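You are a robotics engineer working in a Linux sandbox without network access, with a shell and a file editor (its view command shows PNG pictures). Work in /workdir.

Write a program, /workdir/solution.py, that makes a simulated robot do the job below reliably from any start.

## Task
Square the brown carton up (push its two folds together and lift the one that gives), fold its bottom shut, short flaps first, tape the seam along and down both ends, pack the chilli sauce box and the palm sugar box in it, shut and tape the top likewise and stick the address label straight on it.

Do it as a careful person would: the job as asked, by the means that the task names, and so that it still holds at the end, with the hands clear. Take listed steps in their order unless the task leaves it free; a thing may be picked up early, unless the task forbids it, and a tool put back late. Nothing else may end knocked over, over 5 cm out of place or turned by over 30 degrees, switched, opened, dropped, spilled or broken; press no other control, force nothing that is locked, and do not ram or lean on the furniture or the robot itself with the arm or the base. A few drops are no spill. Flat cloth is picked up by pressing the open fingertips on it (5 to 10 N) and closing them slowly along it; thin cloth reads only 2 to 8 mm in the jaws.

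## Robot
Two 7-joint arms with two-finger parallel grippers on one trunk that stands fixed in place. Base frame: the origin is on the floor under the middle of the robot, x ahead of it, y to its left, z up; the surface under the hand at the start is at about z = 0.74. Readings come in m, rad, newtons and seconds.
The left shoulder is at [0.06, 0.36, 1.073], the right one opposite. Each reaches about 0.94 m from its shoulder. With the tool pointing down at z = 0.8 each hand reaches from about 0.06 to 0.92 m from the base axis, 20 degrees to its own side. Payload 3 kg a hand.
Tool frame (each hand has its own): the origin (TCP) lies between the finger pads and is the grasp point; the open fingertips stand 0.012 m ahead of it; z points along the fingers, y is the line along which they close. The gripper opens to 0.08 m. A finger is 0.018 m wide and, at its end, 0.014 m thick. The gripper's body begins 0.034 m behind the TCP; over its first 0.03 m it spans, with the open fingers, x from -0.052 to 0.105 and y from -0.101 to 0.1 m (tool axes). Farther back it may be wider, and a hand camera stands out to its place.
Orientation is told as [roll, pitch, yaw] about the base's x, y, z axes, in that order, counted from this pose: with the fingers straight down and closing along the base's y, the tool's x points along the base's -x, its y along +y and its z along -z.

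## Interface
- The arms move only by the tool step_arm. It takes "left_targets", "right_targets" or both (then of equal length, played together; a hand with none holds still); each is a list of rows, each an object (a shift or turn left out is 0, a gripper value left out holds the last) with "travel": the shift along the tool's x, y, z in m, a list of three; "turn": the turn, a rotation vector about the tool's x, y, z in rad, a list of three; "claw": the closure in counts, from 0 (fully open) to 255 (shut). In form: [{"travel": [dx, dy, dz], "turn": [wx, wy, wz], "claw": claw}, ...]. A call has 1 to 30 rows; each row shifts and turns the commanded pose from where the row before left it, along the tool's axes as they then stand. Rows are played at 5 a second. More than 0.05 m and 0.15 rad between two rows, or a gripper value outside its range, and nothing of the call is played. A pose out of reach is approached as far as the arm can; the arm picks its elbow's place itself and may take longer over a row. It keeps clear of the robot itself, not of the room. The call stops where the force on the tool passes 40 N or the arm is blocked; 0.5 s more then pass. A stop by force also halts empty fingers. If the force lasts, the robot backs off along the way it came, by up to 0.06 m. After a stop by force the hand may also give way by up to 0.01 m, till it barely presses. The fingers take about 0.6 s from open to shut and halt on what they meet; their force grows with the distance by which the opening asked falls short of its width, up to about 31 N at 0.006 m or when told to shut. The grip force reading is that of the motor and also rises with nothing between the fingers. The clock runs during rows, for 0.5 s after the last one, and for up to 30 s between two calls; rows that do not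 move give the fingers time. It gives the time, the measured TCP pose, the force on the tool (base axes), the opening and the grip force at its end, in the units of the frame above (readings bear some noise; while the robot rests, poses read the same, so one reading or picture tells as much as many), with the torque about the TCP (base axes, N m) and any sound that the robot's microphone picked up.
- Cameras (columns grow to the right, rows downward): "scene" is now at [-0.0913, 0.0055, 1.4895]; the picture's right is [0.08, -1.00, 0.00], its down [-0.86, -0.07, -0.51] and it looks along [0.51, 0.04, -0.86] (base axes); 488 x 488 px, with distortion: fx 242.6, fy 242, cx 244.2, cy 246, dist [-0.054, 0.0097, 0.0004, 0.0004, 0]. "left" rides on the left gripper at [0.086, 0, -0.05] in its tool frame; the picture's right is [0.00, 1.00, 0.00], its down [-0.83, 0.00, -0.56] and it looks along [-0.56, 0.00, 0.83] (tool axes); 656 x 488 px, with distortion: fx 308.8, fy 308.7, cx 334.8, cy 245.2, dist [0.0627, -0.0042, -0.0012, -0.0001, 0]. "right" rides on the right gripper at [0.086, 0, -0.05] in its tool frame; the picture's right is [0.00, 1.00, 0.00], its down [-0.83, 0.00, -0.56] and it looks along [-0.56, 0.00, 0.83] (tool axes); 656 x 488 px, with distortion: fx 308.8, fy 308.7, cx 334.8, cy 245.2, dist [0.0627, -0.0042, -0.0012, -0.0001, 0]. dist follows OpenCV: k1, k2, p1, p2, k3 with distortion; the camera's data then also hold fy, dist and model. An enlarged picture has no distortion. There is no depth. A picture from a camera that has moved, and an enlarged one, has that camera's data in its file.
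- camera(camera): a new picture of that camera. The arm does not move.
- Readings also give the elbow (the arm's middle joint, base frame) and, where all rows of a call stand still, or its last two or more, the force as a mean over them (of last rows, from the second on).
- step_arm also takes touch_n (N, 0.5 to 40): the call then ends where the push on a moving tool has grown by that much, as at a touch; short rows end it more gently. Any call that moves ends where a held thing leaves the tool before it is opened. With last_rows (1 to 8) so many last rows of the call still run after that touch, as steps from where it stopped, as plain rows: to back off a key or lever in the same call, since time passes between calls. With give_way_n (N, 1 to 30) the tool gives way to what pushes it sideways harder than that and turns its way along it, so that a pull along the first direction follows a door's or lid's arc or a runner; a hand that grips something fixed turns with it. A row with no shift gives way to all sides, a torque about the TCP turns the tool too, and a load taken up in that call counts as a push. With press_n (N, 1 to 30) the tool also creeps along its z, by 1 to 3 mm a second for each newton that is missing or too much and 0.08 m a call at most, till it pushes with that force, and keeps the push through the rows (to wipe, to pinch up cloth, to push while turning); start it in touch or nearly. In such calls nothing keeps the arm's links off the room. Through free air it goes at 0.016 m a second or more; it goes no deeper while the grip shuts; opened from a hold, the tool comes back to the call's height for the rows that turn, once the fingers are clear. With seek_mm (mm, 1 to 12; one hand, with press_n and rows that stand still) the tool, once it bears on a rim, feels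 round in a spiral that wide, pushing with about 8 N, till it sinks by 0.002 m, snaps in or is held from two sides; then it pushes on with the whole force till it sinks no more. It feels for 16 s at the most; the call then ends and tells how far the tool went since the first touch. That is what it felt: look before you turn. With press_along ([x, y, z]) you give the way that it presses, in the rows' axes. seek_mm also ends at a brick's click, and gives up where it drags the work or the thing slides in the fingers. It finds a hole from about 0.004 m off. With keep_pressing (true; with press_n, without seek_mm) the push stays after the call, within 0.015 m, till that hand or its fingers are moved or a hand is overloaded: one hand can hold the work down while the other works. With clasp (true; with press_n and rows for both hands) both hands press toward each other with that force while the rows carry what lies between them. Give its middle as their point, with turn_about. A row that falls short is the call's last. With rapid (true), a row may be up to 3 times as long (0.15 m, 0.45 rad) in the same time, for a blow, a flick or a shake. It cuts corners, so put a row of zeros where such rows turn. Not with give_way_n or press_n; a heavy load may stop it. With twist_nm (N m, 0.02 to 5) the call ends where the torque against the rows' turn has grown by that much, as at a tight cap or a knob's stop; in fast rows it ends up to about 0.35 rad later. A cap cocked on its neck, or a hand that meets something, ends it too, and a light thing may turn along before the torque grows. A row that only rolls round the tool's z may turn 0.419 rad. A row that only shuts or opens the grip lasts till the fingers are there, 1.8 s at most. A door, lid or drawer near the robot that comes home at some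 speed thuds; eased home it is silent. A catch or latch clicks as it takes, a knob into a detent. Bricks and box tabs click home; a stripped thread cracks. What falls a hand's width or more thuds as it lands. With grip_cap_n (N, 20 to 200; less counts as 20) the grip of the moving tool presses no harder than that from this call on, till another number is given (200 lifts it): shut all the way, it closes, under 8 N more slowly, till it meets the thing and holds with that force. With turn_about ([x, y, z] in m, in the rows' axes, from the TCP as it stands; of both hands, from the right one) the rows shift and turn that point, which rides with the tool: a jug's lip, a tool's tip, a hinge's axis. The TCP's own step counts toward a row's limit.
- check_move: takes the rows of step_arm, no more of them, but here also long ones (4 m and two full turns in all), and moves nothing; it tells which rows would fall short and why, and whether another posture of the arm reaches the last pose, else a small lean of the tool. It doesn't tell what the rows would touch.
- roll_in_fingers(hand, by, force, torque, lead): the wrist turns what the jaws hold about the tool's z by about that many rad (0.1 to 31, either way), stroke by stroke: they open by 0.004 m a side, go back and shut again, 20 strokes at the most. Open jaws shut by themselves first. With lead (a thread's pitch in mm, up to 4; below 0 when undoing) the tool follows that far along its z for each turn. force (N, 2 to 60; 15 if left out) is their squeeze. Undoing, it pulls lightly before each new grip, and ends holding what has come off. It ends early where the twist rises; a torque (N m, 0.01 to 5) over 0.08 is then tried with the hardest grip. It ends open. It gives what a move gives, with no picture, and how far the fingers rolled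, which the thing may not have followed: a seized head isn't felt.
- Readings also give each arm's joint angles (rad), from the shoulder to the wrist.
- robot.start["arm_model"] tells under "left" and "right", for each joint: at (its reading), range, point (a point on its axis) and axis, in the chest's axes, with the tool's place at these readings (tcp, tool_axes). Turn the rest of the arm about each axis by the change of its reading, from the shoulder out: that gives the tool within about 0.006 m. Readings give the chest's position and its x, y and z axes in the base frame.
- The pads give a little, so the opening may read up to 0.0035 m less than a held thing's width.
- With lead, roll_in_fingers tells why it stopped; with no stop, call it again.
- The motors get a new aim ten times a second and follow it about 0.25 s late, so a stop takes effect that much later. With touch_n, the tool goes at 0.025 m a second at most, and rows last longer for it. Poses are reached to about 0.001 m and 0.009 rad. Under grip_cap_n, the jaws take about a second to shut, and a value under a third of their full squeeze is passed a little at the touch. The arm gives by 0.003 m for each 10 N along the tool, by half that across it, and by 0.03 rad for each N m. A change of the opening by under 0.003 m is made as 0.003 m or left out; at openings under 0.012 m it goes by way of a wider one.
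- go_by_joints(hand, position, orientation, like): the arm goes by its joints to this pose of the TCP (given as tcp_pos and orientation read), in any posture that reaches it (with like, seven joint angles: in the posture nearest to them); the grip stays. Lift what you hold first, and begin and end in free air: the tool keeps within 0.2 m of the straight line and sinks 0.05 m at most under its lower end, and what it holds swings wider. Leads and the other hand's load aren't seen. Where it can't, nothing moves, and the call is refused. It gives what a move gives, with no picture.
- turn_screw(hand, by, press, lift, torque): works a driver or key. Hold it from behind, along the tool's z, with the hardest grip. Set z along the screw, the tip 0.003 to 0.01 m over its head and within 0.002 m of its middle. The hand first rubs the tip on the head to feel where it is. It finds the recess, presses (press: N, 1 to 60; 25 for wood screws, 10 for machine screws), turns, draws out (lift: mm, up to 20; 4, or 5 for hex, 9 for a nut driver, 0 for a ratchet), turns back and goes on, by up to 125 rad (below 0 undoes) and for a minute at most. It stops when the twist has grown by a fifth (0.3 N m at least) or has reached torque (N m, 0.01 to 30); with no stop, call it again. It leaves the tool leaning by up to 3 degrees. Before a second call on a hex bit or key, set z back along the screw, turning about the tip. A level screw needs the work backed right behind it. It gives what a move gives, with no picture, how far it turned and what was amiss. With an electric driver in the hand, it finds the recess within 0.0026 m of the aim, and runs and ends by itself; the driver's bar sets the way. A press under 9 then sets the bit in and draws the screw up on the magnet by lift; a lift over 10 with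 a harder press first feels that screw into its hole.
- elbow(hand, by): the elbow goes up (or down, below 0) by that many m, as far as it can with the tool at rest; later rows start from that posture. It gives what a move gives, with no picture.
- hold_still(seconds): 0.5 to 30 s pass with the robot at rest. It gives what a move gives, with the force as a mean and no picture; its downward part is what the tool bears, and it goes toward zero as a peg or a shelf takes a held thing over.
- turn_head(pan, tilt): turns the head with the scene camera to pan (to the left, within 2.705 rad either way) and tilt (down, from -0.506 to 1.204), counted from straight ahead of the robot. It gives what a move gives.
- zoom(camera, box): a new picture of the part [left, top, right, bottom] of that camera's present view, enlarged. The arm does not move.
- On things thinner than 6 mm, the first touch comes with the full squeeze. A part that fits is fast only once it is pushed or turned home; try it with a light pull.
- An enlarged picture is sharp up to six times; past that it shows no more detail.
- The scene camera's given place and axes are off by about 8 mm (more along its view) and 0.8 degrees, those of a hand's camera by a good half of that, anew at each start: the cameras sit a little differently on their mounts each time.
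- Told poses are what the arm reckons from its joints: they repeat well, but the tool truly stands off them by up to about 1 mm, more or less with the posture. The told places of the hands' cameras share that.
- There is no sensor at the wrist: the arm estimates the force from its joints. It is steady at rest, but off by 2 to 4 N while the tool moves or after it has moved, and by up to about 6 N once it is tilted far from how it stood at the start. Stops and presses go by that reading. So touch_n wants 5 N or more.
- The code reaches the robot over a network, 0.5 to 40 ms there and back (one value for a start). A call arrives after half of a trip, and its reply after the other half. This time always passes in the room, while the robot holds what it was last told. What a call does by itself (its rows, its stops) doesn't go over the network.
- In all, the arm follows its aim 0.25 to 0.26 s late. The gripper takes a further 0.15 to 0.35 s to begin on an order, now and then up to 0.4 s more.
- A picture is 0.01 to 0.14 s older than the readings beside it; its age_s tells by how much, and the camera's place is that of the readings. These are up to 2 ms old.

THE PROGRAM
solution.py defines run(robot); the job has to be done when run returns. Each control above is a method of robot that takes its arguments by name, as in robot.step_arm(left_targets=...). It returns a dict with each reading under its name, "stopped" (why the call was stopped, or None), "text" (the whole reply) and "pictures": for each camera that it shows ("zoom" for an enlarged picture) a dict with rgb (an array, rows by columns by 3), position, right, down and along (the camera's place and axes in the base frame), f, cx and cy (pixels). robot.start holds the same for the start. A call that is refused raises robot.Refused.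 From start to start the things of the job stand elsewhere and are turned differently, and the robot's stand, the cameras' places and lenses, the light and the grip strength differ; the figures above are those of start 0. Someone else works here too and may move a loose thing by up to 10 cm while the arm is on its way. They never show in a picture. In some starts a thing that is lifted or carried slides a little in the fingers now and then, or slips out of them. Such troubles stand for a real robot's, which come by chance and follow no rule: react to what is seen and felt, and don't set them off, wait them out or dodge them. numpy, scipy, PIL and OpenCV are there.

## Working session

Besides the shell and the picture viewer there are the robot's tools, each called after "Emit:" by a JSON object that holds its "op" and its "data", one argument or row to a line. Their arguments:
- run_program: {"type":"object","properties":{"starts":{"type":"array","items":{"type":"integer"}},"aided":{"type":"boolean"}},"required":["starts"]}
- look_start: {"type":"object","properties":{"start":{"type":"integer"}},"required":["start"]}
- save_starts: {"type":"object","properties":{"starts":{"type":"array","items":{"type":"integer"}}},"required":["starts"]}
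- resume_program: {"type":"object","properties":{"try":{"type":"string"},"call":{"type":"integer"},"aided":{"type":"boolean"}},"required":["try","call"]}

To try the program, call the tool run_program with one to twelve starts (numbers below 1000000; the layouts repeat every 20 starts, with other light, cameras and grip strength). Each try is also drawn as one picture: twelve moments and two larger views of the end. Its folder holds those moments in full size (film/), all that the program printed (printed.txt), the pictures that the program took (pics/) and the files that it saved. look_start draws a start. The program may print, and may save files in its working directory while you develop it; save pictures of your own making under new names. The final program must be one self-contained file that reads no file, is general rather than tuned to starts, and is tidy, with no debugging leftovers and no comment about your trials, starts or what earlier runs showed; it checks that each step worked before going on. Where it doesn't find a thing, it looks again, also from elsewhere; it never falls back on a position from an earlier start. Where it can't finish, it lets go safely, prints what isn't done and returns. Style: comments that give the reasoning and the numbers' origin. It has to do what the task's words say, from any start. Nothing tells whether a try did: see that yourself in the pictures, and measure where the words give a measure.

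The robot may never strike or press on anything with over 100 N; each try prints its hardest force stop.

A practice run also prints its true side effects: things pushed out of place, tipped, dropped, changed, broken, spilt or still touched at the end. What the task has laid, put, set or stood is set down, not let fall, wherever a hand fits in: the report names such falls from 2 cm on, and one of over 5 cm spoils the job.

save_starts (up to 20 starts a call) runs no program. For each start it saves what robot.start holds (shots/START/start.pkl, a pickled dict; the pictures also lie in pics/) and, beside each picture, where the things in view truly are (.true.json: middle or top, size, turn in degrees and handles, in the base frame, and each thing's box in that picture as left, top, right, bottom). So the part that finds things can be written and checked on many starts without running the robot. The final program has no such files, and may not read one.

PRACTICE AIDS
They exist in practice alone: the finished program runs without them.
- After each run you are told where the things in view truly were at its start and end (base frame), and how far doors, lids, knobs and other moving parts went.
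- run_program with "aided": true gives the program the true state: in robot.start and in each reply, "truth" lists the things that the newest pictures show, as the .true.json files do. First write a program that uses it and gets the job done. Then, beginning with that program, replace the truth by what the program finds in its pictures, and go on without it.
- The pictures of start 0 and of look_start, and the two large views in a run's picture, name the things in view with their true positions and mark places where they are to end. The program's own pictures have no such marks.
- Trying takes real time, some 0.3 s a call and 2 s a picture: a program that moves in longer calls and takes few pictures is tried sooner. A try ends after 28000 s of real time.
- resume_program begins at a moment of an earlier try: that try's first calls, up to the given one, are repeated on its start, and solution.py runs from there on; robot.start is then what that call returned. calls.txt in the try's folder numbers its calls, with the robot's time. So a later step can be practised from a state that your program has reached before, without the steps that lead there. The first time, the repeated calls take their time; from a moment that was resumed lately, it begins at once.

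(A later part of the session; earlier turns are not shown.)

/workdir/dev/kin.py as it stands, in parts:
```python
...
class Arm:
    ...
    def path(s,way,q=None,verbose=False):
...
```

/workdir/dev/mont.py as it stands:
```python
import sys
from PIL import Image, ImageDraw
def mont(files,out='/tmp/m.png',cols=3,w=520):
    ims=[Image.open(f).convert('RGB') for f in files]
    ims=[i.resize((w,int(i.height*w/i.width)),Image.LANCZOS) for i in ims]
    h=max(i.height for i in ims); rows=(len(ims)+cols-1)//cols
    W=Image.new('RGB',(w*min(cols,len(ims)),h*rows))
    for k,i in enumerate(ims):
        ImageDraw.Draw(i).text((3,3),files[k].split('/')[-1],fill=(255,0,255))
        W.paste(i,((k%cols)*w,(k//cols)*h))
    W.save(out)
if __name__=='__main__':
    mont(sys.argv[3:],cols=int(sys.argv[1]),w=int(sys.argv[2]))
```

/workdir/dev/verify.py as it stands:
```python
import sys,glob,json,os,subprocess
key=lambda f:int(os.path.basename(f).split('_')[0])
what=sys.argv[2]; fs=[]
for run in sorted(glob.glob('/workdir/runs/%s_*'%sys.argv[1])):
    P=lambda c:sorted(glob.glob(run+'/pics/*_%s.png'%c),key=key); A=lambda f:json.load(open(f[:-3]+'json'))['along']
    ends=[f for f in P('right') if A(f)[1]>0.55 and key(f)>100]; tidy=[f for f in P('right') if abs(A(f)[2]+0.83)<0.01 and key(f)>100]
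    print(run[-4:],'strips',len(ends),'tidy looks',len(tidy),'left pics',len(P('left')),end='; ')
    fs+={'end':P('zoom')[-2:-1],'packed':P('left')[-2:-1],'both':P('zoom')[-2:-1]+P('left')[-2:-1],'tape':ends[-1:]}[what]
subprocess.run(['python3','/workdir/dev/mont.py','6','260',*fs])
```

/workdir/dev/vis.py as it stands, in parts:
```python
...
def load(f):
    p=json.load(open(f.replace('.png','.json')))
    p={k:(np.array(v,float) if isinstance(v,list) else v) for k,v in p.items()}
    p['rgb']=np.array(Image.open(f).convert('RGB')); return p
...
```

Emit:
{"op": "run_program", "data": {
  "starts": [1507,1519,1515,1502,1503,1509,1510,1512,1514,1517,1518,1500]
}}

```text
start 1507: the program ran to its end; ended at 992 s after 524 calls; force stops 0; side effects: none; picture: runs/142_start1507/film.png
truly, at the start (base frame, m): brown carton middle [0.541, -0.046, 0.742], turned -89.0 degrees; chilli sauce box middle [0.477, 0.157, 0.775], turned -4.0 degrees; brown carton inside top [0.496, -0.046, 0.828], turned -89.0 degrees; palm sugar box middle [0.494, 0.284, 0.765], turned 49.0 degrees; address label middle [0.669, 0.27, 0.815], turned -125.0 degrees; brown carton back wall middle [0.543, -0.216, 0.752], turned to 178.0 degrees (shut 90.0, open 0.0); brown carton back bottom flap middle [0.449, -0.217, 0.752], turned to 0.0 degrees (shut 90.0, open 0.0); brown carton front bottom flap middle [0.447, -0.047, 0.742], turned to 0.0 degrees (shut 90.0, open 0.0); brown carton left wall middle [0.54, -0.011, 0.749], turned to 2.0 degrees (shut 90.0, open 0.0); brown carton left bottom flap middle [0.45, -0.012, 0.749], turned to 0.0 degrees (shut 90.0, open 0.0); brown carton back top flap middle [0.637, -0.214, 0.752], turned to 0.0 degrees (shut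 90.0, open 0.0); brown carton front top flap middle [0.634, -0.044, 0.742], turned to 0.0 degrees (shut 90.0, open 0.0); brown carton left top flap middle [0.63, -0.009, 0.749], turned to 0.0 degrees (shut 90.0, open 0.0); label feeder middle [0.691, 0.255, 0.777], turned -125.0 degrees; red tape gun middle [0.648, -0.433, 0.769], turned 4.0 degrees
truly, at the end (base frame, m): brown carton middle [0.588, -0.016, 0.792], turned -75.0 degrees; palm sugar box middle [0.537, -0.009, 0.772], turned 105.0 degrees; address label middle [0.549, -0.033, 0.845], turned -165.0 degrees; brown carton left top flap middle [0.484, 0.038, 0.839], turned to 89.7 degrees (shut 90.0, open 0.0); brown carton left wall middle [0.473, 0.08, 0.792], turned to 89.9 degrees (shut 90.0, open 0.0); label feeder middle [0.691, 0.255, 0.777], turned -125.0 degrees; red tape gun middle [0.651, -0.433, 0.769], turned 3.0 degrees
truly, parts that move: brown carton back wall turns from 90 (shut) to 0 (open) degrees: 178 at the start, 45 to 178 on the way, 90.1 at the end; brown carton back bottom flap turns from 90 (shut) to 0 (open) degrees: 0 at the start, -85.4 to 90.3 on the way, 90 at the end; brown carton front bottom flap turns from 90 (shut) to 0 (open) degrees: 0 at the start, -2.6 to 90.3 on the way, 90 at the end; brown carton left wall turns from 90 (shut) to 0 (open) degrees: 2 at the start, 2 to 135 on the way, 89.9 at the end; brown carton left bottom flap turns from 90 (shut) to 0 (open) degrees: 0 at the start, 0 to 90 on the way, 89.7 at the end; brown carton back top flap turns from 90 (shut) to 0 (open) degrees: 0 at the start, -87 to 90.1 on the way, 89.8 at the end; brown carton front top flap turns from 90 (shut) to 0 (open) degrees: 0 at the start, -88.5 to 90.1 on the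 way, 89.9 at the end; brown carton left top flap turns from 90 (shut) to 0 (open) degrees: 0 at the start, 0 to 89.8 on the way, 89.7 at the end
The carton is packed, taped and labelled.

start 1519: the program ran to its end; ended at 1037 s after 558 calls; force stops 0; side effects: none; picture: runs/142_start1519/film.png
truly, at the start (base frame, m): chilli sauce box middle [0.398, -0.048, 0.775], turned -36.0 degrees; brown carton inside top [0.471, -0.273, 0.828], turned -78.0 degrees; palm sugar box middle [0.468, 0.145, 0.765], turned -18.0 degrees; address label middle [0.556, 0.016, 0.815], turned -86.0 degrees; brown carton back bottom flap middle [0.457, -0.449, 0.752], turned to 0.0 degrees (shut 90.0, open 0.0); brown carton back wall middle [0.549, -0.43, 0.752], turned to 178.0 degrees (shut 90.0, open 0.0); label feeder middle [0.582, 0.018, 0.777], turned -86.0 degrees; brown carton front bottom flap middle [0.423, -0.283, 0.742], turned to 0.0 degrees (shut 90.0, open 0.0); brown carton back top flap middle [0.641, -0.411, 0.752], turned to 0.0 degrees (shut 90.0, open 0.0); brown carton left bottom flap middle [0.42, -0.248, 0.749], turned to 0.0 degrees (shut 90.0, open 0.0); brown carton left wall middle [0.508, -0.229, 0.749], turned to 2.0 degrees (shut 90.0, open 0.0); brown carton front top flap middle [0.607, -0.245, 0.742], turned to 0.0 degrees (shut 90.0, open 0.0); brown carton left top flap middle [0.596, -0.211, 0.749], turned to 0.0 degrees (shut 90.0, open 0.0); red tape gun middle [0.522, -0.624, 0.769], turned 13.0 degrees; leaflet middle [0.83, -0.256, 0.873], turned -77.0 degrees
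truly, at the end (base frame, m): brown carton middle [0.536, -0.213, 0.792], turned -74.0 degrees; address label middle [0.498, -0.231, 0.845], turned -163.0 degrees; brown carton right top flap middle [0.475, -0.315, 0.839], turned to 89.7 degrees (shut 90.0, open 0.0); brown carton right wall middle [0.488, -0.356, 0.792], turned to 88.4 degrees (shut 90.0, open 0.0); red tape gun middle [0.527, -0.623, 0.769], turned 12.0 degrees; brown carton back top flap middle [0.413, -0.254, 0.843], turned to 89.8 degrees (shut 90.0, open 0.0); jar lid middle [0.565, 0.47, 0.755], turned -90.0 degrees; brown carton front top flap middle [0.495, -0.225, 0.843], turned to 90.0 degrees (shut 90.0, open 0.0); brown carton back wall middle [0.371, -0.266, 0.792], turned to 91.6 degrees (shut 90.0, open 0.0)
truly, parts that move: brown carton back bottom flap turns from 90 (shut) to 0 (open) degrees: 0 at the start, -88.2 to 90.1 on the way, 90 at the end; brown carton back wall turns from 90 (shut) to 0 (open) degrees: 178 at the start, 45 to 178 on the way, 91.6 at the end; brown carton front bottom flap turns from 90 (shut) to 0 (open) degrees: 0 at the start, -1.8 to 90 on the way, 90 at the end; brown carton back top flap turns from 90 (shut) to 0 (open) degrees: 0 at the start, -88.3 to 90.1 on the way, 89.8 at the end; brown carton left bottom flap turns from 90 (shut) to 0 (open) degrees: 0 at the start, 0 to 89.8 on the way, 89.7 at the end; brown carton left wall turns from 90 (shut) to 0 (open) degrees: 2 at the start, 2 to 135 on the way, 88.4 at the end; brown carton front top flap turns from 90 (shut) to 0 (open) degrees: 0 at the start, -88.1 to 90.1 on the way, 90 at the end; brown carton left top flap turns from 90 (shut) to 0 (open) degrees: 0 at the start, 0 to 90.2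 on the way, 89.7 at the end
The carton is packed, taped and labelled.

start 1515: the program ran to its end; ended at 1033 s after 545 calls; force stops 0; side effects: none; picture: runs/142_start1515/film.png
truly, at the start (base frame, m): brown carton middle [0.562, -0.206, 0.742], turned -79.0 degrees; chilli sauce box middle [0.552, 0.006, 0.775], turned 30.0 degrees; brown carton inside top [0.518, -0.215, 0.828], turned -79.0 degrees; palm sugar box middle [0.58, 0.244, 0.765], turned -138.0 degrees; address label middle [0.791, 0.052, 0.815], turned -90.0 degrees; brown carton left wall middle [0.555, -0.172, 0.749], turned to 2.0 degrees (shut 90.0, open 0.0); brown carton left bottom flap middle [0.467, -0.189, 0.749], turned to 0.0 degrees (shut 90.0, open 0.0); brown carton front bottom flap middle [0.47, -0.225, 0.742], turned to 0.0 degrees (shut 90.0, open 0.0); brown carton back wall middle [0.596, -0.373, 0.752], turned to 178.0 degrees (shut 90.0, open 0.0); brown carton back bottom flap middle [0.504, -0.391, 0.752], turned to 0.0 degrees (shut 90.0, open 0.0); brown carton left top flap middle [0.643, -0.154, 0.749], turned to 0.0 degrees (shut 90.0, open 0.0); brown carton front top flap middle [0.654, -0.188, 0.742], turned to 0.0 degrees (shut 90.0, open 0.0); brown carton back top flap middle [0.688, -0.354, 0.752], turned to 0.0 degrees (shut 90.0, open 0.0); label feeder middle [0.817, 0.052, 0.777], turned -90.0 degrees; red tape gun middle [0.636, -0.573, 0.769], turned 13.0 degrees; jar lid middle [0.665, 0.52, 0.755], turned -90.0 degrees
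truly, at the end (base frame, m): brown carton middle [0.64, -0.127, 0.792], turned -75.0 degrees; address label middle [0.601, -0.139, 0.845], turned -164.0 degrees; red tape gun middle [0.641, -0.574, 0.769], turned 12.0 degrees; brown carton right top flap middle [0.577, -0.226, 0.839], turned to 89.7 degrees (shut 90.0, open 0.0)
truly, parts that move: brown carton left wall turns from 90 (shut) to 0 (open) degrees: 2 at the start, 2 to 135 on the way, 89.9 at the end; brown carton left bottom flap turns from 90 (shut) to 0 (open) degrees: 0 at the start, 0 to 90 on the way, 89.7 at the end; brown carton front bottom flap turns from 90 (shut) to 0 (open) degrees: 0 at the start, -1.7 to 90 on the way, 90 at the end; brown carton back wall turns from 90 (shut) to 0 (open) degrees: 178 at the start, 45 to 178 on the way, 90.1 at the end; brown carton back bottom flap turns from 90 (shut) to 0 (open) degrees: 0 at the start, -85.5 to 90 on the way, 90 at the end; brown carton left top flap turns from 90 (shut) to 0 (open) degrees: 0 at the start, 0 to 90 on the way, 89.7 at the end; brown carton front top flap turns from 90 (shut) to 0 (open) degrees: 0 at the start, -89.1 to 90.2 on the way, 90 at the end; brown carton back top flap turns from 90 (shut) to 0 (open) degrees: 0 at the start, -89.3 to 90.3 on the way, 89.8 at the end
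The carton is packed, taped and labelled.

start 1502: the program ran to its end; ended at 1116 s after 603 calls; force stops 0; side effects: none; picture: runs/142_start1502/film.png
truly, at the start (base frame, m): brown carton middle [0.577, -0.103, 0.742], turned -88.0 degrees; chilli sauce box middle [0.614, 0.184, 0.775], turned -94.0 degrees; brown carton inside top [0.533, -0.105, 0.828], turned -88.0 degrees; palm sugar box middle [0.522, 0.249, 0.765], turned -85.0 degrees; address label middle [0.79, 0.13, 0.815], turned -110.0 degrees; brown carton back bottom flap middle [0.489, -0.276, 0.752], turned to 0.0 degrees (shut 90.0, open 0.0); brown carton back wall middle [0.583, -0.273, 0.752], turned to 178.0 degrees (shut 90.0, open 0.0); brown carton back top flap middle [0.677, -0.27, 0.752], turned to 0.0 degrees (shut 90.0, open 0.0); brown carton front bottom flap middle [0.484, -0.107, 0.742], turned to 0.0 degrees (shut 90.0, open 0.0); brown carton left bottom flap middle [0.486, -0.071, 0.749], turned to 0.0 degrees (shut 90.0, open 0.0); brown carton left wall middle [0.576, -0.068, 0.749], turned to 2.0 degrees (shut 90.0, open 0.0); brown carton front top flap middle [0.671, -0.1, 0.742], turned to 0.0 degrees (shut 90.0, open 0.0); brown carton left top flap middle [0.666, -0.065, 0.749], turned to 0.0 degrees (shut 90.0, open 0.0); label feeder middle [0.815, 0.121, 0.777], turned -110.0 degrees; red tape gun middle [0.678, -0.518, 0.769], turned 12.0 degrees
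truly, at the end (base frame, m): brown carton middle [0.679, -0.056, 0.792], turned -75.0 degrees; address label middle [0.641, -0.072, 0.845], turned -164.0 degrees
truly, parts that move: brown carton back bottom flap turns from 90 (shut) to 0 (open) degrees: 0 at the start, -87.2 to 90 on the way, 90 at the end; brown carton back wall turns from 90 (shut) to 0 (open) degrees: 178 at the start, 45 to 178 on the way, 90.7 at the end; brown carton back top flap turns from 90 (shut) to 0 (open) degrees: 0 at the start, -88.7 to 90 on the way, 89.9 at the end; brown carton front bottom flap turns from 90 (shut) to 0 (open) degrees: 0 at the start, -2 to 90 on the way, 90 at the end; brown carton left bottom flap turns from 90 (shut) to 0 (open) degrees: 0 at the start, 0 to 89.7 on the way, 89.7 at the end; brown carton left wall turns from 90 (shut) to 0 (open) degrees: 2 at the start, 2 to 135 on the way, 89.3 at the end; brown carton front top flap turns from 90 (shut) to 0 (open) degrees: 0 at the start, -89.3 to 90 on the way, 89.9 at the end; brown carton left top flap turns from 90 (shut) to 0 (open) degrees: 0 at the start, 0 to 90.4 on the way, 89.7 at the end
The carton is packed, taped and labelled.

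start 1503: the program ran to its end; ended at 996 s after 538 calls; force stops 1, the hardest at 40 N; side effects: none; picture: runs/142_start1503/film.png
truly, at the start (base frame, m): brown carton middle [0.605, -0.145, 0.742], turned -90.0 degrees; chilli sauce box middle [0.534, 0.062, 0.775], turned 26.0 degrees; brown carton inside top [0.56, -0.145, 0.828], turned -90.0 degrees; palm sugar box middle [0.547, 0.264, 0.765], turned -136.0 degrees; address label middle [0.725, 0.105, 0.815], turned -90.0 degrees; brown carton back wall middle [0.605, -0.315, 0.752], turned to 178.0 degrees (shut 90.0, open 0.0); brown carton back bottom flap middle [0.511, -0.315, 0.752], turned to 0.0 degrees (shut 90.0, open 0.0); brown carton back top flap middle [0.699, -0.315, 0.752], turned to 0.0 degrees (shut 90.0, open 0.0); brown carton front bottom flap middle [0.511, -0.145, 0.742], turned to 0.0 degrees (shut 90.0, open 0.0); brown carton left wall middle [0.605, -0.11, 0.749], turned to 2.0 degrees (shut 90.0, open 0.0); brown carton front top flap middle [0.699, -0.145, 0.742], turned to 0.0 degrees (shut 90.0, open 0.0); brown carton left bottom flap middle [0.515, -0.11, 0.749], turned to 0.0 degrees (shut 90.0, open 0.0); brown carton left top flap middle [0.695, -0.11, 0.749], turned to 0.0 degrees (shut 90.0, open 0.0); red tape gun middle [0.624, -0.571, 0.769], turned 10.0 degrees; label feeder middle [0.751, 0.105, 0.777], turned -90.0 degrees; leaflet middle [0.964, -0.23, 0.873], turned -90.0 degrees
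truly, at the end (base frame, m): brown carton middle [0.636, -0.079, 0.792], turned -78.0 degrees; address label middle [0.598, -0.096, 0.845], turned -168.0 degrees; red tape gun middle [0.632, -0.57, 0.769], turned 10.0 degrees
truly, parts that move: brown carton back wall turns from 90 (shut) to 0 (open) degrees: 178 at the start, 45 to 178 on the way, 92.3 at the end; brown carton back bottom flap turns from 90 (shut) to 0 (open) degrees: 0 at the start, -88 to 90.3 on the way, 90 at the end; brown carton back top flap turns from 90 (shut) to 0 (open) degrees: 0 at the start, -88.7 to 90.1 on the way, 89.8 at the end; brown carton front bottom flap turns from 90 (shut) to 0 (open) degrees: 0 at the start, -2.3 to 90.3 on the way, 90 at the end; brown carton left wall turns from 90 (shut) to 0 (open) degrees: 2 at the start, 2 to 135 on the way, 87.7 at the end; brown carton front top flap turns from 90 (shut) to 0 (open) degrees: 0 at the start, -89 to 90 on the way, 90 at the end; brown carton left bottom flap turns from 90 (shut) to 0 (open) degrees: 0 at the start, 0 to 90.1 on the way, 89.7 at the end; brown carton left top flap turns from 90 (shut) to 0 (open) degrees: 0 at the start, 0 to 89.9 on the way, 89.7 at the end
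The carton is packed, taped and labelled.

start 1509: the program ran to its end; ended at 1141 s after 626 calls; force stops 0; side effects: none; picture: runs/142_start1509/film.png
truly, at the start (base frame, m): brown carton middle [0.555, -0.145, 0.742], turned -90.0 degrees; chilli sauce box middle [0.461, 0.068, 0.775], turned -9.0 degrees; brown carton inside top [0.51, -0.145, 0.828], turned -90.0 degrees; palm sugar box middle [0.463, 0.253, 0.765], turned -133.0 degrees; address label middle [0.675, 0.105, 0.815], turned -90.0 degrees; brown carton back bottom flap middle [0.461, -0.315, 0.752], turned to 0.0 degrees (shut 90.0, open 0.0); brown carton back wall middle [0.555, -0.315, 0.752], turned to 178.0 degrees (shut 90.0, open 0.0); brown carton back top flap middle [0.649, -0.315, 0.752], turned to 0.0 degrees (shut 90.0, open 0.0); brown carton front bottom flap middle [0.461, -0.145, 0.742], turned to 0.0 degrees (shut 90.0, open 0.0); brown carton left bottom flap middle [0.465, -0.11, 0.749], turned to 0.0 degrees (shut 90.0, open 0.0); brown carton left wall middle [0.555, -0.11, 0.749], turned to 2.0 degrees (shut 90.0, open 0.0); brown carton front top flap middle [0.649, -0.145, 0.742], turned to 0.0 degrees (shut 90.0, open 0.0); brown carton left top flap middle [0.645, -0.11, 0.749], turned to 0.0 degrees (shut 90.0, open 0.0); red tape gun middle [0.574, -0.571, 0.769], turned 10.0 degrees; label feeder middle [0.701, 0.105, 0.777], turned -90.0 degrees
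truly, at the end (base frame, m): brown carton middle [0.584, -0.077, 0.792], turned -78.0 degrees; address label middle [0.547, -0.094, 0.845], turned -167.0 degrees; red tape gun middle [0.58, -0.57, 0.769], turned 9.0 degrees; brown carton left wall middle [0.474, 0.021, 0.792], turned to 88.1 degrees (shut 90.0, open 0.0); brown carton left top flap middle [0.485, -0.021, 0.839], turned to 89.7 degrees (shut 90.0, open 0.0)
truly, parts that move: brown carton back bottom flap turns from 90 (shut) to 0 (open) degrees: 0 at the start, -88.4 to 90 on the way, 90 at the end; brown carton back wall turns from 90 (shut) to 0 (open) degrees: 178 at the start, 45 to 178 on the way, 91.9 at the end; brown carton back top flap turns from 90 (shut) to 0 (open) degrees: 0 at the start, -88 to 90.3 on the way, 89.8 at the end; brown carton front bottom flap turns from 90 (shut) to 0 (open) degrees: 0 at the start, -1.8 to 90 on the way, 90 at the end; brown carton left bottom flap turns from 90 (shut) to 0 (open) degrees: 0 at the start, 0 to 90.3 on the way, 89.7 at the end; brown carton left wall turns from 90 (shut) to 0 (open) degrees: 2 at the start, 2 to 135 on the way, 88.1 at the end; brown carton front top flap turns from 90 (shut) to 0 (open) degrees: 0 at the start, -89.1 to 90.3 on the way, 89.9 at the end; brown carton left top flap turns from 90 (shut) to 0 (open) degrees: 0 at the start, 0 to 90 on the way, 89.7 at the end
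The carton is packed, taped and labelled.

start 1510: the program ran to its end; ended at 980 s after 538 calls; force stops 0; side effects: none; picture: runs/142_start1510/film.png
truly, at the start (base frame, m): brown carton middle [0.605, -0.245, 0.742], turned -90.0 degrees; chilli sauce box middle [0.55, -0.04, 0.775], turned 2.0 degrees; brown carton inside top [0.56, -0.245, 0.828], turned -90.0 degrees; palm sugar box middle [0.616, 0.131, 0.765], turned -1.0 degrees; address label middle [0.725, 0.005, 0.815], turned -90.0 degrees; brown carton back bottom flap middle [0.511, -0.415, 0.752], turned to 0.0 degrees (shut 90.0, open 0.0); brown carton back wall middle [0.605, -0.415, 0.752], turned to 178.0 degrees (shut 90.0, open 0.0); brown carton front bottom flap middle [0.511, -0.245, 0.742], turned to 0.0 degrees (shut 90.0, open 0.0); brown carton back top flap middle [0.699, -0.415, 0.752], turned to 0.0 degrees (shut 90.0, open 0.0); brown carton left bottom flap middle [0.515, -0.21, 0.749], turned to 0.0 degrees (shut 90.0, open 0.0); brown carton left wall middle [0.605, -0.21, 0.749], turned to 2.0 degrees (shut 90.0, open 0.0); brown carton front top flap middle [0.699, -0.245, 0.742], turned to 0.0 degrees (shut 90.0, open 0.0); brown carton left top flap middle [0.695, -0.21, 0.749], turned to 0.0 degrees (shut 90.0, open 0.0); red tape gun middle [0.624, -0.671, 0.769], turned 10.0 degrees; label feeder middle [0.751, 0.005, 0.777], turned -90.0 degrees
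truly, at the end (base frame, m): brown carton middle [0.643, -0.176, 0.792], turned -76.0 degrees; address label middle [0.603, -0.185, 0.845], turned -165.0 degrees; brown carton right top flap middle [0.577, -0.273, 0.839], turned to 89.7 degrees (shut 90.0, open 0.0); brown carton right wall middle [0.587, -0.315, 0.792], turned to 89.7 degrees (shut 90.0, open 0.0); brown carton back top flap middle [0.516, -0.208, 0.843], turned to 89.9 degrees (shut 90.0, open 0.0); red tape gun middle [0.632, -0.67, 0.769], turned 9.0 degrees
truly, parts that move: brown carton back bottom flap turns from 90 (shut) to 0 (open) degrees: 0 at the start, -88.5 to 90.1 on the way, 90 at the end; brown carton back wall turns from 90 (shut) to 0 (open) degrees: 178 at the start, 45 to 178 on the way, 90.3 at the end; brown carton front bottom flap turns from 90 (shut) to 0 (open) degrees: 0 at the start, -1.6 to 90 on the way, 90 at the end; brown carton back top flap turns from 90 (shut) to 0 (open) degrees: 0 at the start, -87.6 to 90.3 on the way, 89.9 at the end; brown carton left bottom flap turns from 90 (shut) to 0 (open) degrees: 0 at the start, 0 to 89.8 on the way, 89.7 at the end; brown carton left wall turns from 90 (shut) to 0 (open) degrees: 2 at the start, 2 to 135 on the way, 89.7 at the end; brown carton front top flap turns from 90 (shut) to 0 (open) degrees: 0 at the start, -88 to 90.3 on the way, 90 at the end; brown carton left top flap turns from 90 (shut) to 0 (open) degrees: 0 at the start, 0 to 90 on the way, 89.7 at the end
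The carton is packed, taped and labelled.

start 1512: the program ran to its end; ended at 997 s after 524 calls; force stops 0; side effects: none; picture: runs/142_start1512/film.png
truly, at the start (base frame, m): chilli sauce box middle [0.461, -0.003, 0.775], turned 173.0 degrees; brown carton inside top [0.409, -0.202, 0.828], turned -97.0 degrees; palm sugar box middle [0.499, 0.156, 0.765], turned -67.0 degrees; address label middle [0.642, 0.071, 0.815], turned -115.0 degrees; label feeder middle [0.665, 0.061, 0.777], turned -115.0 degrees; brown carton back top flap middle [0.528, -0.387, 0.752], turned to 0.0 degrees (shut 90.0, open 0.0); leaflet middle [0.862, -0.32, 0.873], turned -85.0 degrees; brown carton front top flap middle [0.547, -0.218, 0.742], turned to 0.0 degrees (shut 90.0, open 0.0); brown carton left top flap middle [0.547, -0.182, 0.749], turned to 0.0 degrees (shut 90.0, open 0.0); brown carton back wall middle [0.434, -0.376, 0.752], turned to 178.0 degrees (shut 90.0, open 0.0); brown carton left wall middle [0.458, -0.172, 0.749], turned to 2.0 degrees (shut 90.0, open 0.0); red tape gun middle [0.569, -0.564, 0.769], turned 7.0 degrees; brown carton back bottom flap middle [0.341, -0.365, 0.752], turned to 0.0 degrees (shut 90.0, open 0.0); brown carton front bottom flap middle [0.361, -0.196, 0.742], turned to 0.0 degrees (shut 90.0, open 0.0); brown carton left bottom flap middle [0.368, -0.162, 0.749], turned to 0.0 degrees (shut 90.0, open 0.0)
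truly, at the end (base frame, m): brown carton middle [0.532, -0.049, 0.792], turned -71.0 degrees; address label middle [0.495, -0.069, 0.845], turned -161.0 degrees; red tape gun middle [0.58, -0.562, 0.769], turned 6.0 degrees; brown carton left top flap middle [0.426, -0.004, 0.839], turned to 89.7 degrees (shut 90.0, open 0.0); brown carton left wall middle [0.411, 0.036, 0.792], turned to 88.5 degrees (shut 90.0, open 0.0); jar lid middle [0.565, 0.52, 0.755], turned -90.0 degrees
truly, parts that move: brown carton back top flap turns from 90 (shut) to 0 (open) degrees: 0 at the start, -88.7 to 90.3 on the way, 89.9 at the end; brown carton front top flap turns from 90 (shut) to 0 (open) degrees: 0 at the start, -88.5 to 90.2 on the way, 90 at the end; brown carton left top flap turns from 90 (shut) to 0 (open) degrees: 0 at the start, 0 to 90 on the way, 89.7 at the end; brown carton back wall turns from 90 (shut) to 0 (open) degrees: 178 at the start, 45 to 178 on the way, 91.5 at the end; brown carton left wall turns from 90 (shut) to 0 (open) degrees: 2 at the start, 2 to 135 on the way, 88.5 at the end; brown carton back bottom flap turns from 90 (shut) to 0 (open) degrees: 0 at the start, -88.2 to 90.1 on the way, 90 at the end; brown carton front bottom flap turns from 90 (shut) to 0 (open) degrees: 0 at the start, -2 to 90.1 on the way, 90 at the end; brown carton left bottom flap turns from 90 (shut) to 0 (open) degrees: 0 at the start, 0 to 89.8 on the way, 89.7 at the end
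The carton is packed, taped and labelled.

start 1514: the program ran to its end; ended at 1017 s after 539 calls; force stops 1, the hardest at 40 N; side effects: none; picture: runs/142_start1514/film.png
truly, at the start (base frame, m): brown carton middle [0.586, -0.182, 0.742], turned -105.0 degrees; chilli sauce box middle [0.514, 0.034, 0.775], turned 23.0 degrees; brown carton inside top [0.543, -0.17, 0.828], turned -105.0 degrees; palm sugar box middle [0.476, 0.191, 0.765], turned -138.0 degrees; address label middle [0.704, 0.042, 0.815], turned -104.0 degrees; brown carton back wall middle [0.541, -0.345, 0.752], turned to 178.0 degrees (shut 90.0, open 0.0); brown carton back bottom flap middle [0.45, -0.321, 0.752], turned to 0.0 degrees (shut 90.0, open 0.0); brown carton front bottom flap middle [0.495, -0.157, 0.742], turned to 0.0 degrees (shut 90.0, open 0.0); brown carton back top flap middle [0.631, -0.37, 0.752], turned to 0.0 degrees (shut 90.0, open 0.0); brown carton left wall middle [0.595, -0.148, 0.749], turned to 2.0 degrees (shut 90.0, open 0.0); brown carton left bottom flap middle [0.508, -0.124, 0.749], turned to 0.0 degrees (shut 90.0, open 0.0); label feeder middle [0.73, 0.036, 0.777], turned -104.0 degrees; brown carton front top flap middle [0.676, -0.206, 0.742], turned to 0.0 degrees (shut 90.0, open 0.0); brown carton left top flap middle [0.682, -0.171, 0.749], turned to 0.0 degrees (shut 90.0, open 0.0)
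truly, at the end (base frame, m): brown carton middle [0.588, -0.106, 0.792], turned -76.0 degrees; address label middle [0.55, -0.123, 0.845], turned -166.0 degrees; red tape gun middle [0.603, -0.652, 0.769], turned -17.0 degrees; brown carton right top flap middle [0.522, -0.204, 0.839], turned to 89.7 degrees (shut 90.0, open 0.0)
truly, parts that move: brown carton back wall turns from 90 (shut) to 0 (open) degrees: 178 at the start, 45 to 178 on the way, 91 at the end; brown carton back bottom flap turns from 90 (shut) to 0 (open) degrees: 0 at the start, -89.6 to 90.3 on the way, 90 at the end; brown carton front bottom flap turns from 90 (shut) to 0 (open) degrees: 0 at the start, -2.1 to 90.3 on the way, 90 at the end; brown carton back top flap turns from 90 (shut) to 0 (open) degrees: 0 at the start, -89.5 to 90.1 on the way, 89.8 at the end; brown carton left wall turns from 90 (shut) to 0 (open) degrees: 2 at the start, 2 to 135 on the way, 89 at the end; brown carton left bottom flap turns from 90 (shut) to 0 (open) degrees: 0 at the start, 0 to 90 on the way, 89.7 at the end; brown carton front top flap turns from 90 (shut) to 0 (open) degrees: 0 at the start, -88.9 to 90 on the way, 90 at the end; brown carton left top flap turns from 90 (shut) to 0 (open) degrees: 0 at the start, 0 to 89.8 on the way, 89.7 at the end
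The carton is packed, taped and labelled.

start 1517: the program ran to its end; ended at 1009 s after 528 calls; force stops 0; side effects: none; picture: runs/142_start1517/film.png
truly, at the start (base frame, m): brown carton middle [0.567, -0.235, 0.742], turned -76.0 degrees; chilli sauce box middle [0.446, 0.065, 0.775], turned 100.0 degrees; brown carton inside top [0.524, -0.245, 0.828], turned -76.0 degrees; palm sugar box middle [0.64, 0.181, 0.765], turned 26.0 degrees; address label middle [0.64, 0.007, 0.815], turned -73.0 degrees; brown carton back wall middle [0.607, -0.4, 0.752], turned to 178.0 degrees (shut 90.0, open 0.0); brown carton left wall middle [0.559, -0.201, 0.749], turned to 2.0 degrees (shut 90.0, open 0.0); brown carton back top flap middle [0.698, -0.378, 0.752], turned to 0.0 degrees (shut 90.0, open 0.0); brown carton back bottom flap middle [0.516, -0.422, 0.752], turned to 0.0 degrees (shut 90.0, open 0.0); brown carton front top flap middle [0.658, -0.213, 0.742], turned to 0.0 degrees (shut 90.0, open 0.0); brown carton front bottom flap middle [0.476, -0.257, 0.742], turned to 0.0 degrees (shut 90.0, open 0.0); brown carton left top flap middle [0.646, -0.18, 0.749], turned to 0.0 degrees (shut 90.0, open 0.0); brown carton left bottom flap middle [0.472, -0.222, 0.749], turned to 0.0 degrees (shut 90.0, open 0.0); label feeder middle [0.665, 0.015, 0.777], turned -73.0 degrees; leaflet middle [0.889, -0.317, 0.873], turned -86.0 degrees; red tape gun middle [0.574, -0.645, 0.769], turned -8.0 degrees
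truly, at the end (base frame, m): brown carton middle [0.587, -0.201, 0.792], turned -73.0 degrees; address label middle [0.552, -0.221, 0.845], turned -162.0 degrees; brown carton right top flap middle [0.527, -0.303, 0.839], turned to 89.7 degrees (shut 90.0, open 0.0); brown carton right wall middle [0.54, -0.344, 0.792], turned to 89.0 degrees (shut 90.0, open 0.0); brown carton back top flap middle [0.463, -0.242, 0.843], turned to 89.8 degrees (shut 90.0, open 0.0); red tape gun middle [0.578, -0.649, 0.769], turned -9.0 degrees; jar lid middle [0.615, 0.47, 0.755], turned -90.0 degrees; brown carton front top flap middle [0.546, -0.214, 0.843], turned to 90.0 degrees (shut 90.0, open 0.0); brown carton back wall middle [0.422, -0.254, 0.792], turned to 91.0 degrees (shut 90.0, open 0.0)
truly, parts that move: brown carton back wall turns from 90 (shut) to 0 (open) degrees: 178 at the start, 45 to 178 on the way, 91 at the end; brown carton left wall turns from 90 (shut) to 0 (open) degrees: 2 at the start, 2 to 135 on the way, 89 at the end; brown carton back top flap turns from 90 (shut) to 0 (open) degrees: 0 at the start, -89.9 to 90 on the way, 89.8 at the end; brown carton back bottom flap turns from 90 (shut) to 0 (open) degrees: 0 at the start, -89.1 to 90 on the way, 90 at the end; brown carton front top flap turns from 90 (shut) to 0 (open) degrees: 0 at the start, -89 to 90 on the way, 90 at the end; brown carton front bottom flap turns from 90 (shut) to 0 (open) degrees: 0 at the start, -1.8 to 90 on the way, 90 at the end; brown carton left top flap turns from 90 (shut) to 0 (open) degrees: 0 at the start, 0 to 89.7 on the way, 89.7 at the end; brown carton left bottom flap turns from 90 (shut) to 0 (open) degrees: 0 at the start, 0 to 89.7 on the way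, 89.7 at the end
The carton is packed, taped and labelled.

start 1518: the program ran to its end; ended at 1082 s after 565 calls; force stops 0; side effects: none; picture: runs/142_start1518/film.png
truly, at the start (base frame, m): brown carton middle [0.559, -0.166, 0.742], turned -118.0 degrees; chilli sauce box middle [0.46, 0.091, 0.775], turned -13.0 degrees; brown carton inside top [0.52, -0.145, 0.828], turned -118.0 degrees; palm sugar box middle [0.57, 0.27, 0.765], turned -123.0 degrees; address label middle [0.625, 0.055, 0.815], turned -83.0 degrees; brown carton back top flap middle [0.56, -0.36, 0.752], turned to 0.0 degrees (shut 90.0, open 0.0); brown carton back wall middle [0.478, -0.315, 0.752], turned to 178.0 degrees (shut 90.0, open 0.0); label feeder middle [0.651, 0.059, 0.777], turned -83.0 degrees; brown carton front top flap middle [0.641, -0.211, 0.742], turned to 0.0 degrees (shut 90.0, open 0.0); brown carton back bottom flap middle [0.395, -0.271, 0.752], turned to 0.0 degrees (shut 90.0, open 0.0); brown carton left top flap middle [0.655, -0.178, 0.749], turned to 0.0 degrees (shut 90.0, open 0.0); brown carton left wall middle [0.576, -0.135, 0.749], turned to 2.0 degrees (shut 90.0, open 0.0); red tape gun middle [0.621, -0.54, 0.769], turned 2.0 degrees; brown carton front bottom flap middle [0.476, -0.121, 0.742], turned to 0.0 degrees (shut 90.0, open 0.0); brown carton left bottom flap middle [0.497, -0.092, 0.749], turned to 0.0 degrees (shut 90.0, open 0.0); leaflet middle [0.867, -0.207, 0.873], turned -80.0 degrees
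truly, at the end (base frame, m): brown carton middle [0.536, -0.144, 0.792], turned -76.0 degrees; address label middle [0.497, -0.161, 0.845], turned -165.0 degrees; brown carton right top flap middle [0.472, -0.244, 0.839], turned to 89.7 degrees (shut 90.0, open 0.0); brown carton right wall middle [0.483, -0.285, 0.792], turned to 89.1 degrees (shut 90.0, open 0.0); red tape gun middle [0.63, -0.536, 0.769], turned 3.0 degrees
truly, parts that move: brown carton back top flap turns from 90 (shut) to 0 (open) degrees: 0 at the start, -89.3 to 90.3 on the way, 89.9 at the end; brown carton back wall turns from 90 (shut) to 0 (open) degrees: 178 at the start, 45 to 178 on the way, 90.9 at the end; brown carton front top flap turns from 90 (shut) to 0 (open) degrees: 0 at the start, -90.5 to 90.3 on the way, 90 at the end; brown carton back bottom flap turns from 90 (shut) to 0 (open) degrees: 0 at the start, -87.6 to 90.1 on the way, 90 at the end; brown carton left top flap turns from 90 (shut) to 0 (open) degrees: 0 at the start, 0 to 90.4 on the way, 89.7 at the end; brown carton left wall turns from 90 (shut) to 0 (open) degrees: 2 at the start, 2 to 135 on the way, 89.1 at the end; brown carton front bottom flap turns from 90 (shut) to 0 (open) degrees: 0 at the start, -1.9 to 90.1 on the way, 90 at the end; brown carton left bottom flap turns from 90 (shut) to 0 (open) degrees: 0 at the start, 0 to 89.9 on the way, 89.7 at the end
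The carton is packed, taped and labelled.

start 1500: the program ran to its end; ended at 1017 s after 543 calls; force stops 1, the hardest at 40 N; side effects: none; picture: runs/142_start1500/film.png
truly, at the start (base frame, m): chilli sauce box middle [0.462, 0.191, 0.775], turned 8.0 degrees; brown carton inside top [0.388, -0.054, 0.828], turned -68.0 degrees; palm sugar box middle [0.472, 0.337, 0.765], turned -175.0 degrees; address label middle [0.646, 0.199, 0.815], turned -116.0 degrees; brown carton back top flap middle [0.581, -0.16, 0.752], turned to 0.0 degrees (shut 90.0, open 0.0); brown carton back wall middle [0.494, -0.195, 0.752], turned to 178.0 degrees (shut 90.0, open 0.0); brown carton front top flap middle [0.517, -0.002, 0.742], turned to 0.0 degrees (shut 90.0, open 0.0); brown carton left top flap middle [0.5, 0.029, 0.749], turned to 0.0 degrees (shut 90.0, open 0.0); brown carton left wall middle [0.417, -0.005, 0.749], turned to 2.0 degrees (shut 90.0, open 0.0); brown carton back bottom flap middle [0.407, -0.23, 0.752], turned to 0.0 degrees (shut 90.0, open 0.0); brown carton front bottom flap middle [0.343, -0.073, 0.742], turned to 0.0 degrees (shut 90.0, open 0.0); brown carton left bottom flap middle [0.333, -0.039, 0.749], turned to 0.0 degrees (shut 90.0, open 0.0); leaflet middle [0.78, -0.174, 0.873], turned -93.0 degrees; label feeder middle [0.67, 0.188, 0.777], turned -116.0 degrees; jar lid middle [0.565, 0.67, 0.755], turned -90.0 degrees
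truly, at the end (base frame, m): brown carton middle [0.551, -0.057, 0.792], turned -76.0 degrees; address label middle [0.513, -0.075, 0.845], turned -166.0 degrees; red tape gun middle [0.597, -0.508, 0.769], turned 15.0 degrees; brown carton left top flap middle [0.449, -0.003, 0.839], turned to 89.7 degrees (shut 90.0, open 0.0); brown carton left wall middle [0.437, 0.039, 0.792], turned to 89.0 degrees (shut 90.0, open 0.0); label feeder middle [0.67, 0.187, 0.777], turned -116.0 degrees
truly, parts that move: brown carton back top flap turns from 90 (shut) to 0 (open) degrees: 0 at the start, -89.9 to 90 on the way, 89.8 at the end; brown carton back wall turns from 90 (shut) to 0 (open) degrees: 178 at the start, 45 to 178 on the way, 91 at the end; brown carton front top flap turns from 90 (shut) to 0 (open) degrees: 0 at the start, -89.3 to 90 on the way, 90 at the end; brown carton left top flap turns from 90 (shut) to 0 (open) degrees: 0 at the start, 0 to 89.8 on the way, 89.7 at the end; brown carton left wall turns from 90 (shut) to 0 (open) degrees: 2 at the start, 2 to 135 on the way, 89 at the end; brown carton back bottom flap turns from 90 (shut) to 0 (open) degrees: 0 at the start, -87.5 to 90.3 on the way, 90 at the end; brown carton front bottom flap turns from 90 (shut) to 0 (open) degrees: 0 at the start, -2.5 to 90.3 on the way, 90 at the end; brown carton left bottom flap turns from 90 (shut) to 0 (open) degrees: 0 at the start, 0 to 90 on the way, 89.7 at the end
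The carton is packed, taped and labelled.
```

```bash
cd /workdir/dev; rm -f /tmp/m.png; python3 verify.py 142 both; cp /tmp/m.png /tmp/a.png; echo; python3 - <<'EOF'
import glob,json,os,subprocess
key=lambda f:int(os.path.basename(f).split('_')[0]); fs=[]
for run in sorted(glob.glob('/workdir/runs/142_*')):
    A=lambda f:json.load(open(f[:-3]+'json'))['along']
    ends=[f for f in sorted(glob.glob(run+'/pics/*_right.png'),key=key) if A(f)[1]>0.55 and key(f)>100]
    print(run[-4:],[key(f) for f in ends]); fs+=ends
subprocess.run(['python3','mont.py','10','190',*fs])
EOF
cp /tmp/m.png /tmp/b.png; cmp /workdir/solution.py old/final_f.py && echo same
```

```text
1500 strips 5 tidy looks 1 left pics 12; 1502 strips 5 tidy looks 3 left pics 14; 1503 strips 4 tidy looks 0 left pics 14; 1507 strips 4 tidy looks 0 left pics 14; 1509 strips 6 tidy looks 2 left pics 15; 1510 strips 4 tidy looks 0 left pics 14; 1512 strips 4 tidy looks 0 left pics 14; 1514 strips 4 tidy looks 0 left pics 14; 1515 strips 4 tidy looks 0 left pics 14; 1517 strips 4 tidy looks 0 left pics 12; 1518 strips 5 tidy looks 2 left pics 12; 1519 strips 4 tidy looks 0 left pics 13; 
1500 [221, 263, 332, 494, 558]
1502 [242, 350, 390, 553, 617]
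1503 [248, 315, 477, 543]
1507 [244, 311, 473, 538]
1509 [271, 316, 381, 544, 592, 632]
1510 [246, 313, 475, 542]
1512 [244, 311, 475, 539]
1514 [243, 311, 475, 542]
1515 [245, 316, 482, 549]
1517 [228, 301, 466, 533]
1518 [225, 292, 330, 507, 569]
1519 [226, 293, 508, 573]
same
```

View /tmp/a.png

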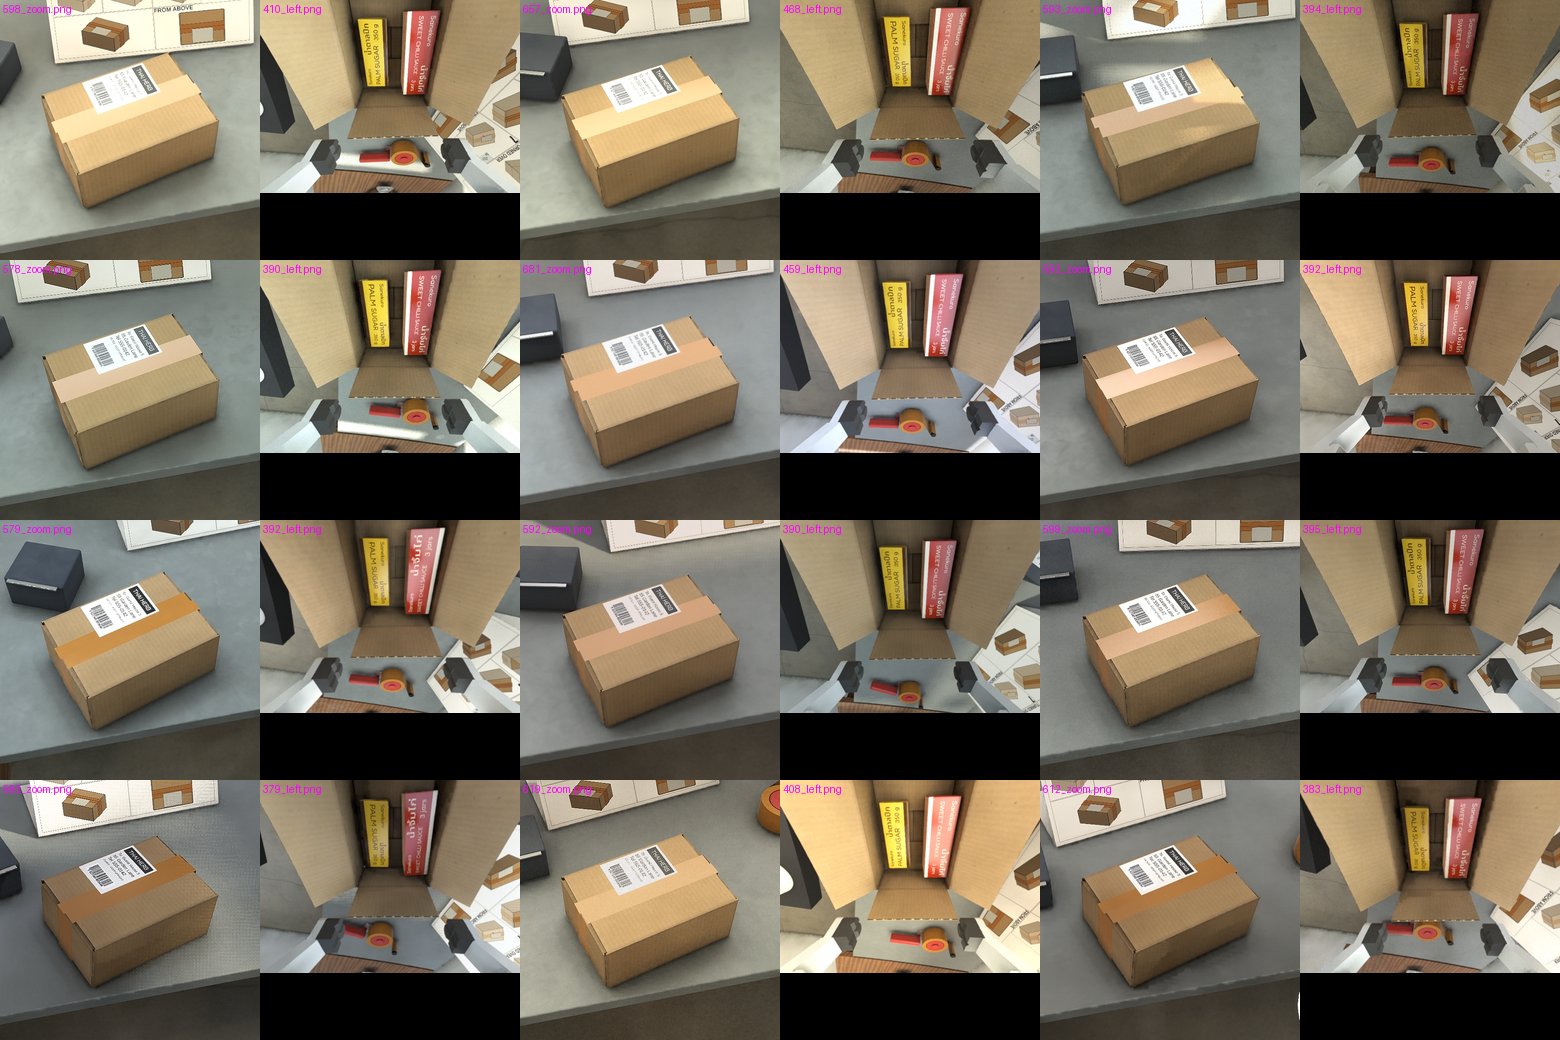

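View /tmp/b.png

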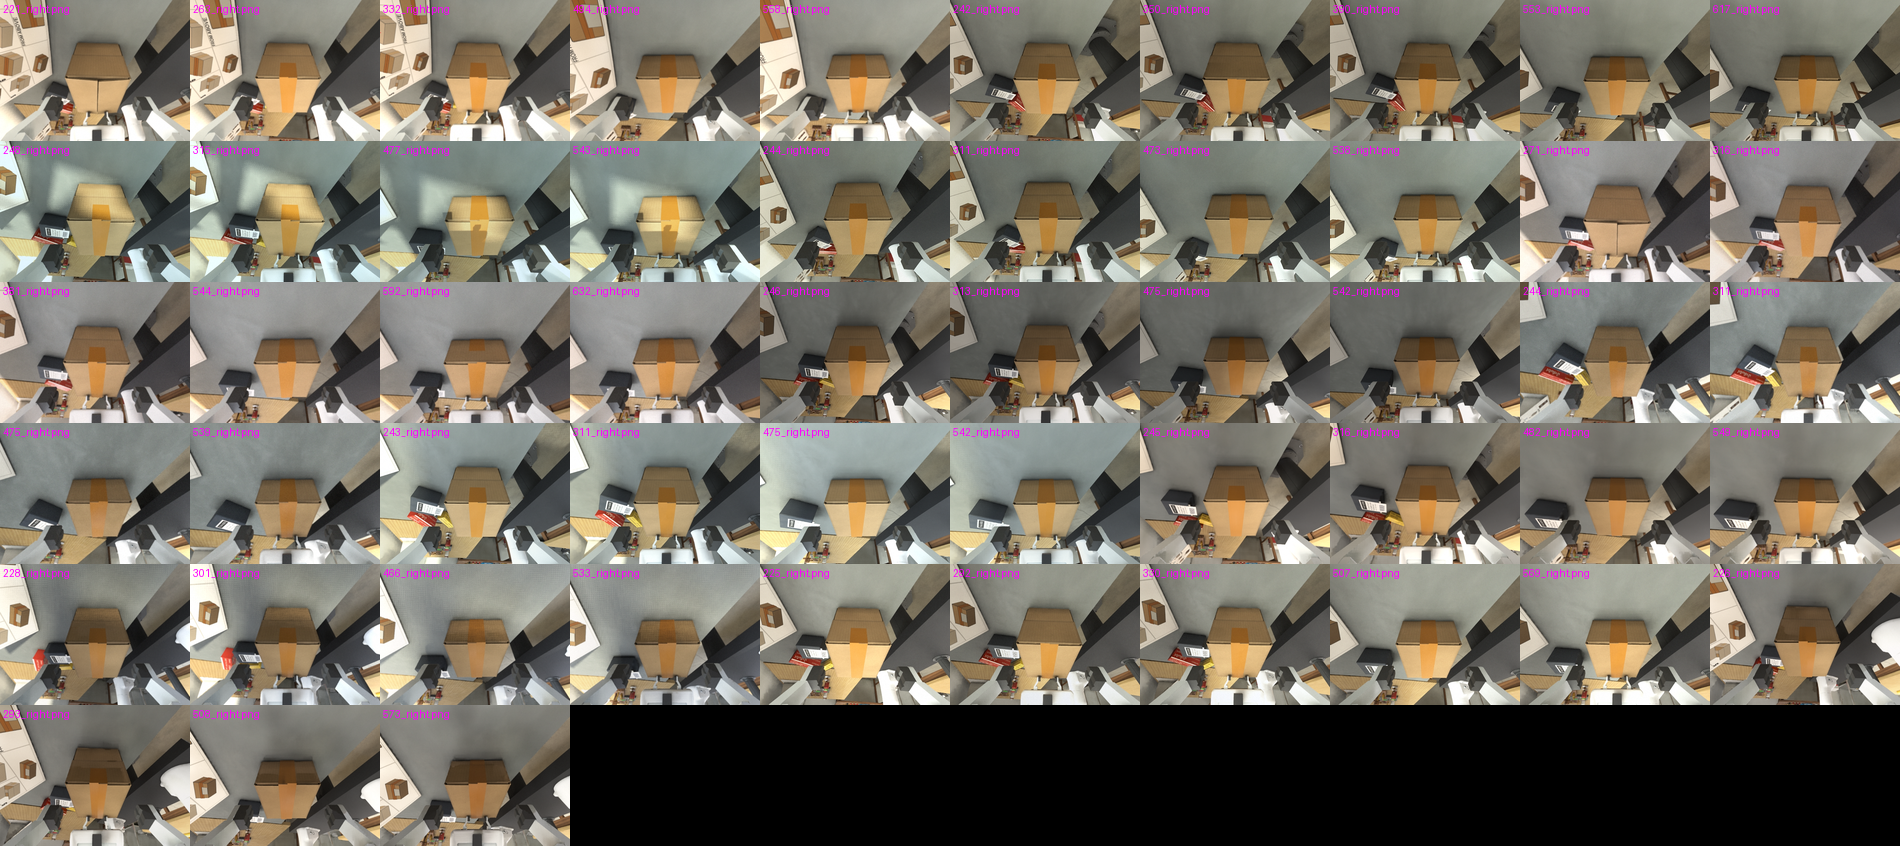

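```bash
cd /workdir/dev; rm -f /tmp/m.png; python3 - <<'EOF'
import glob,json,os,subprocess
key=lambda f:int(os.path.basename(f).split('_')[0]); fs=[]
for s in (1500,1502,1509,1518):
    run='/workdir/runs/142_start%d'%s
    A=lambda f:json.load(open(f[:-3]+'json'))['along']
    t=[f for f in sorted(glob.glob(run+'/pics/*_right.png'),key=key) if abs(A(f)[2]+0.83)<0.01 and key(f)>100]
    print(s,[key(f) for f in t]); fs+=t
subprocess.run(['python3','mont.py','4','330',*fs])
EOF
python3 -m py_compile /workdir/solution.py && cmp /workdir/solution.py old/final_f.py && echo same
```

```text
1500 [206]
1502 [300, 320, 336]
1509 [239, 256]
1518 [277, 493]
same
```

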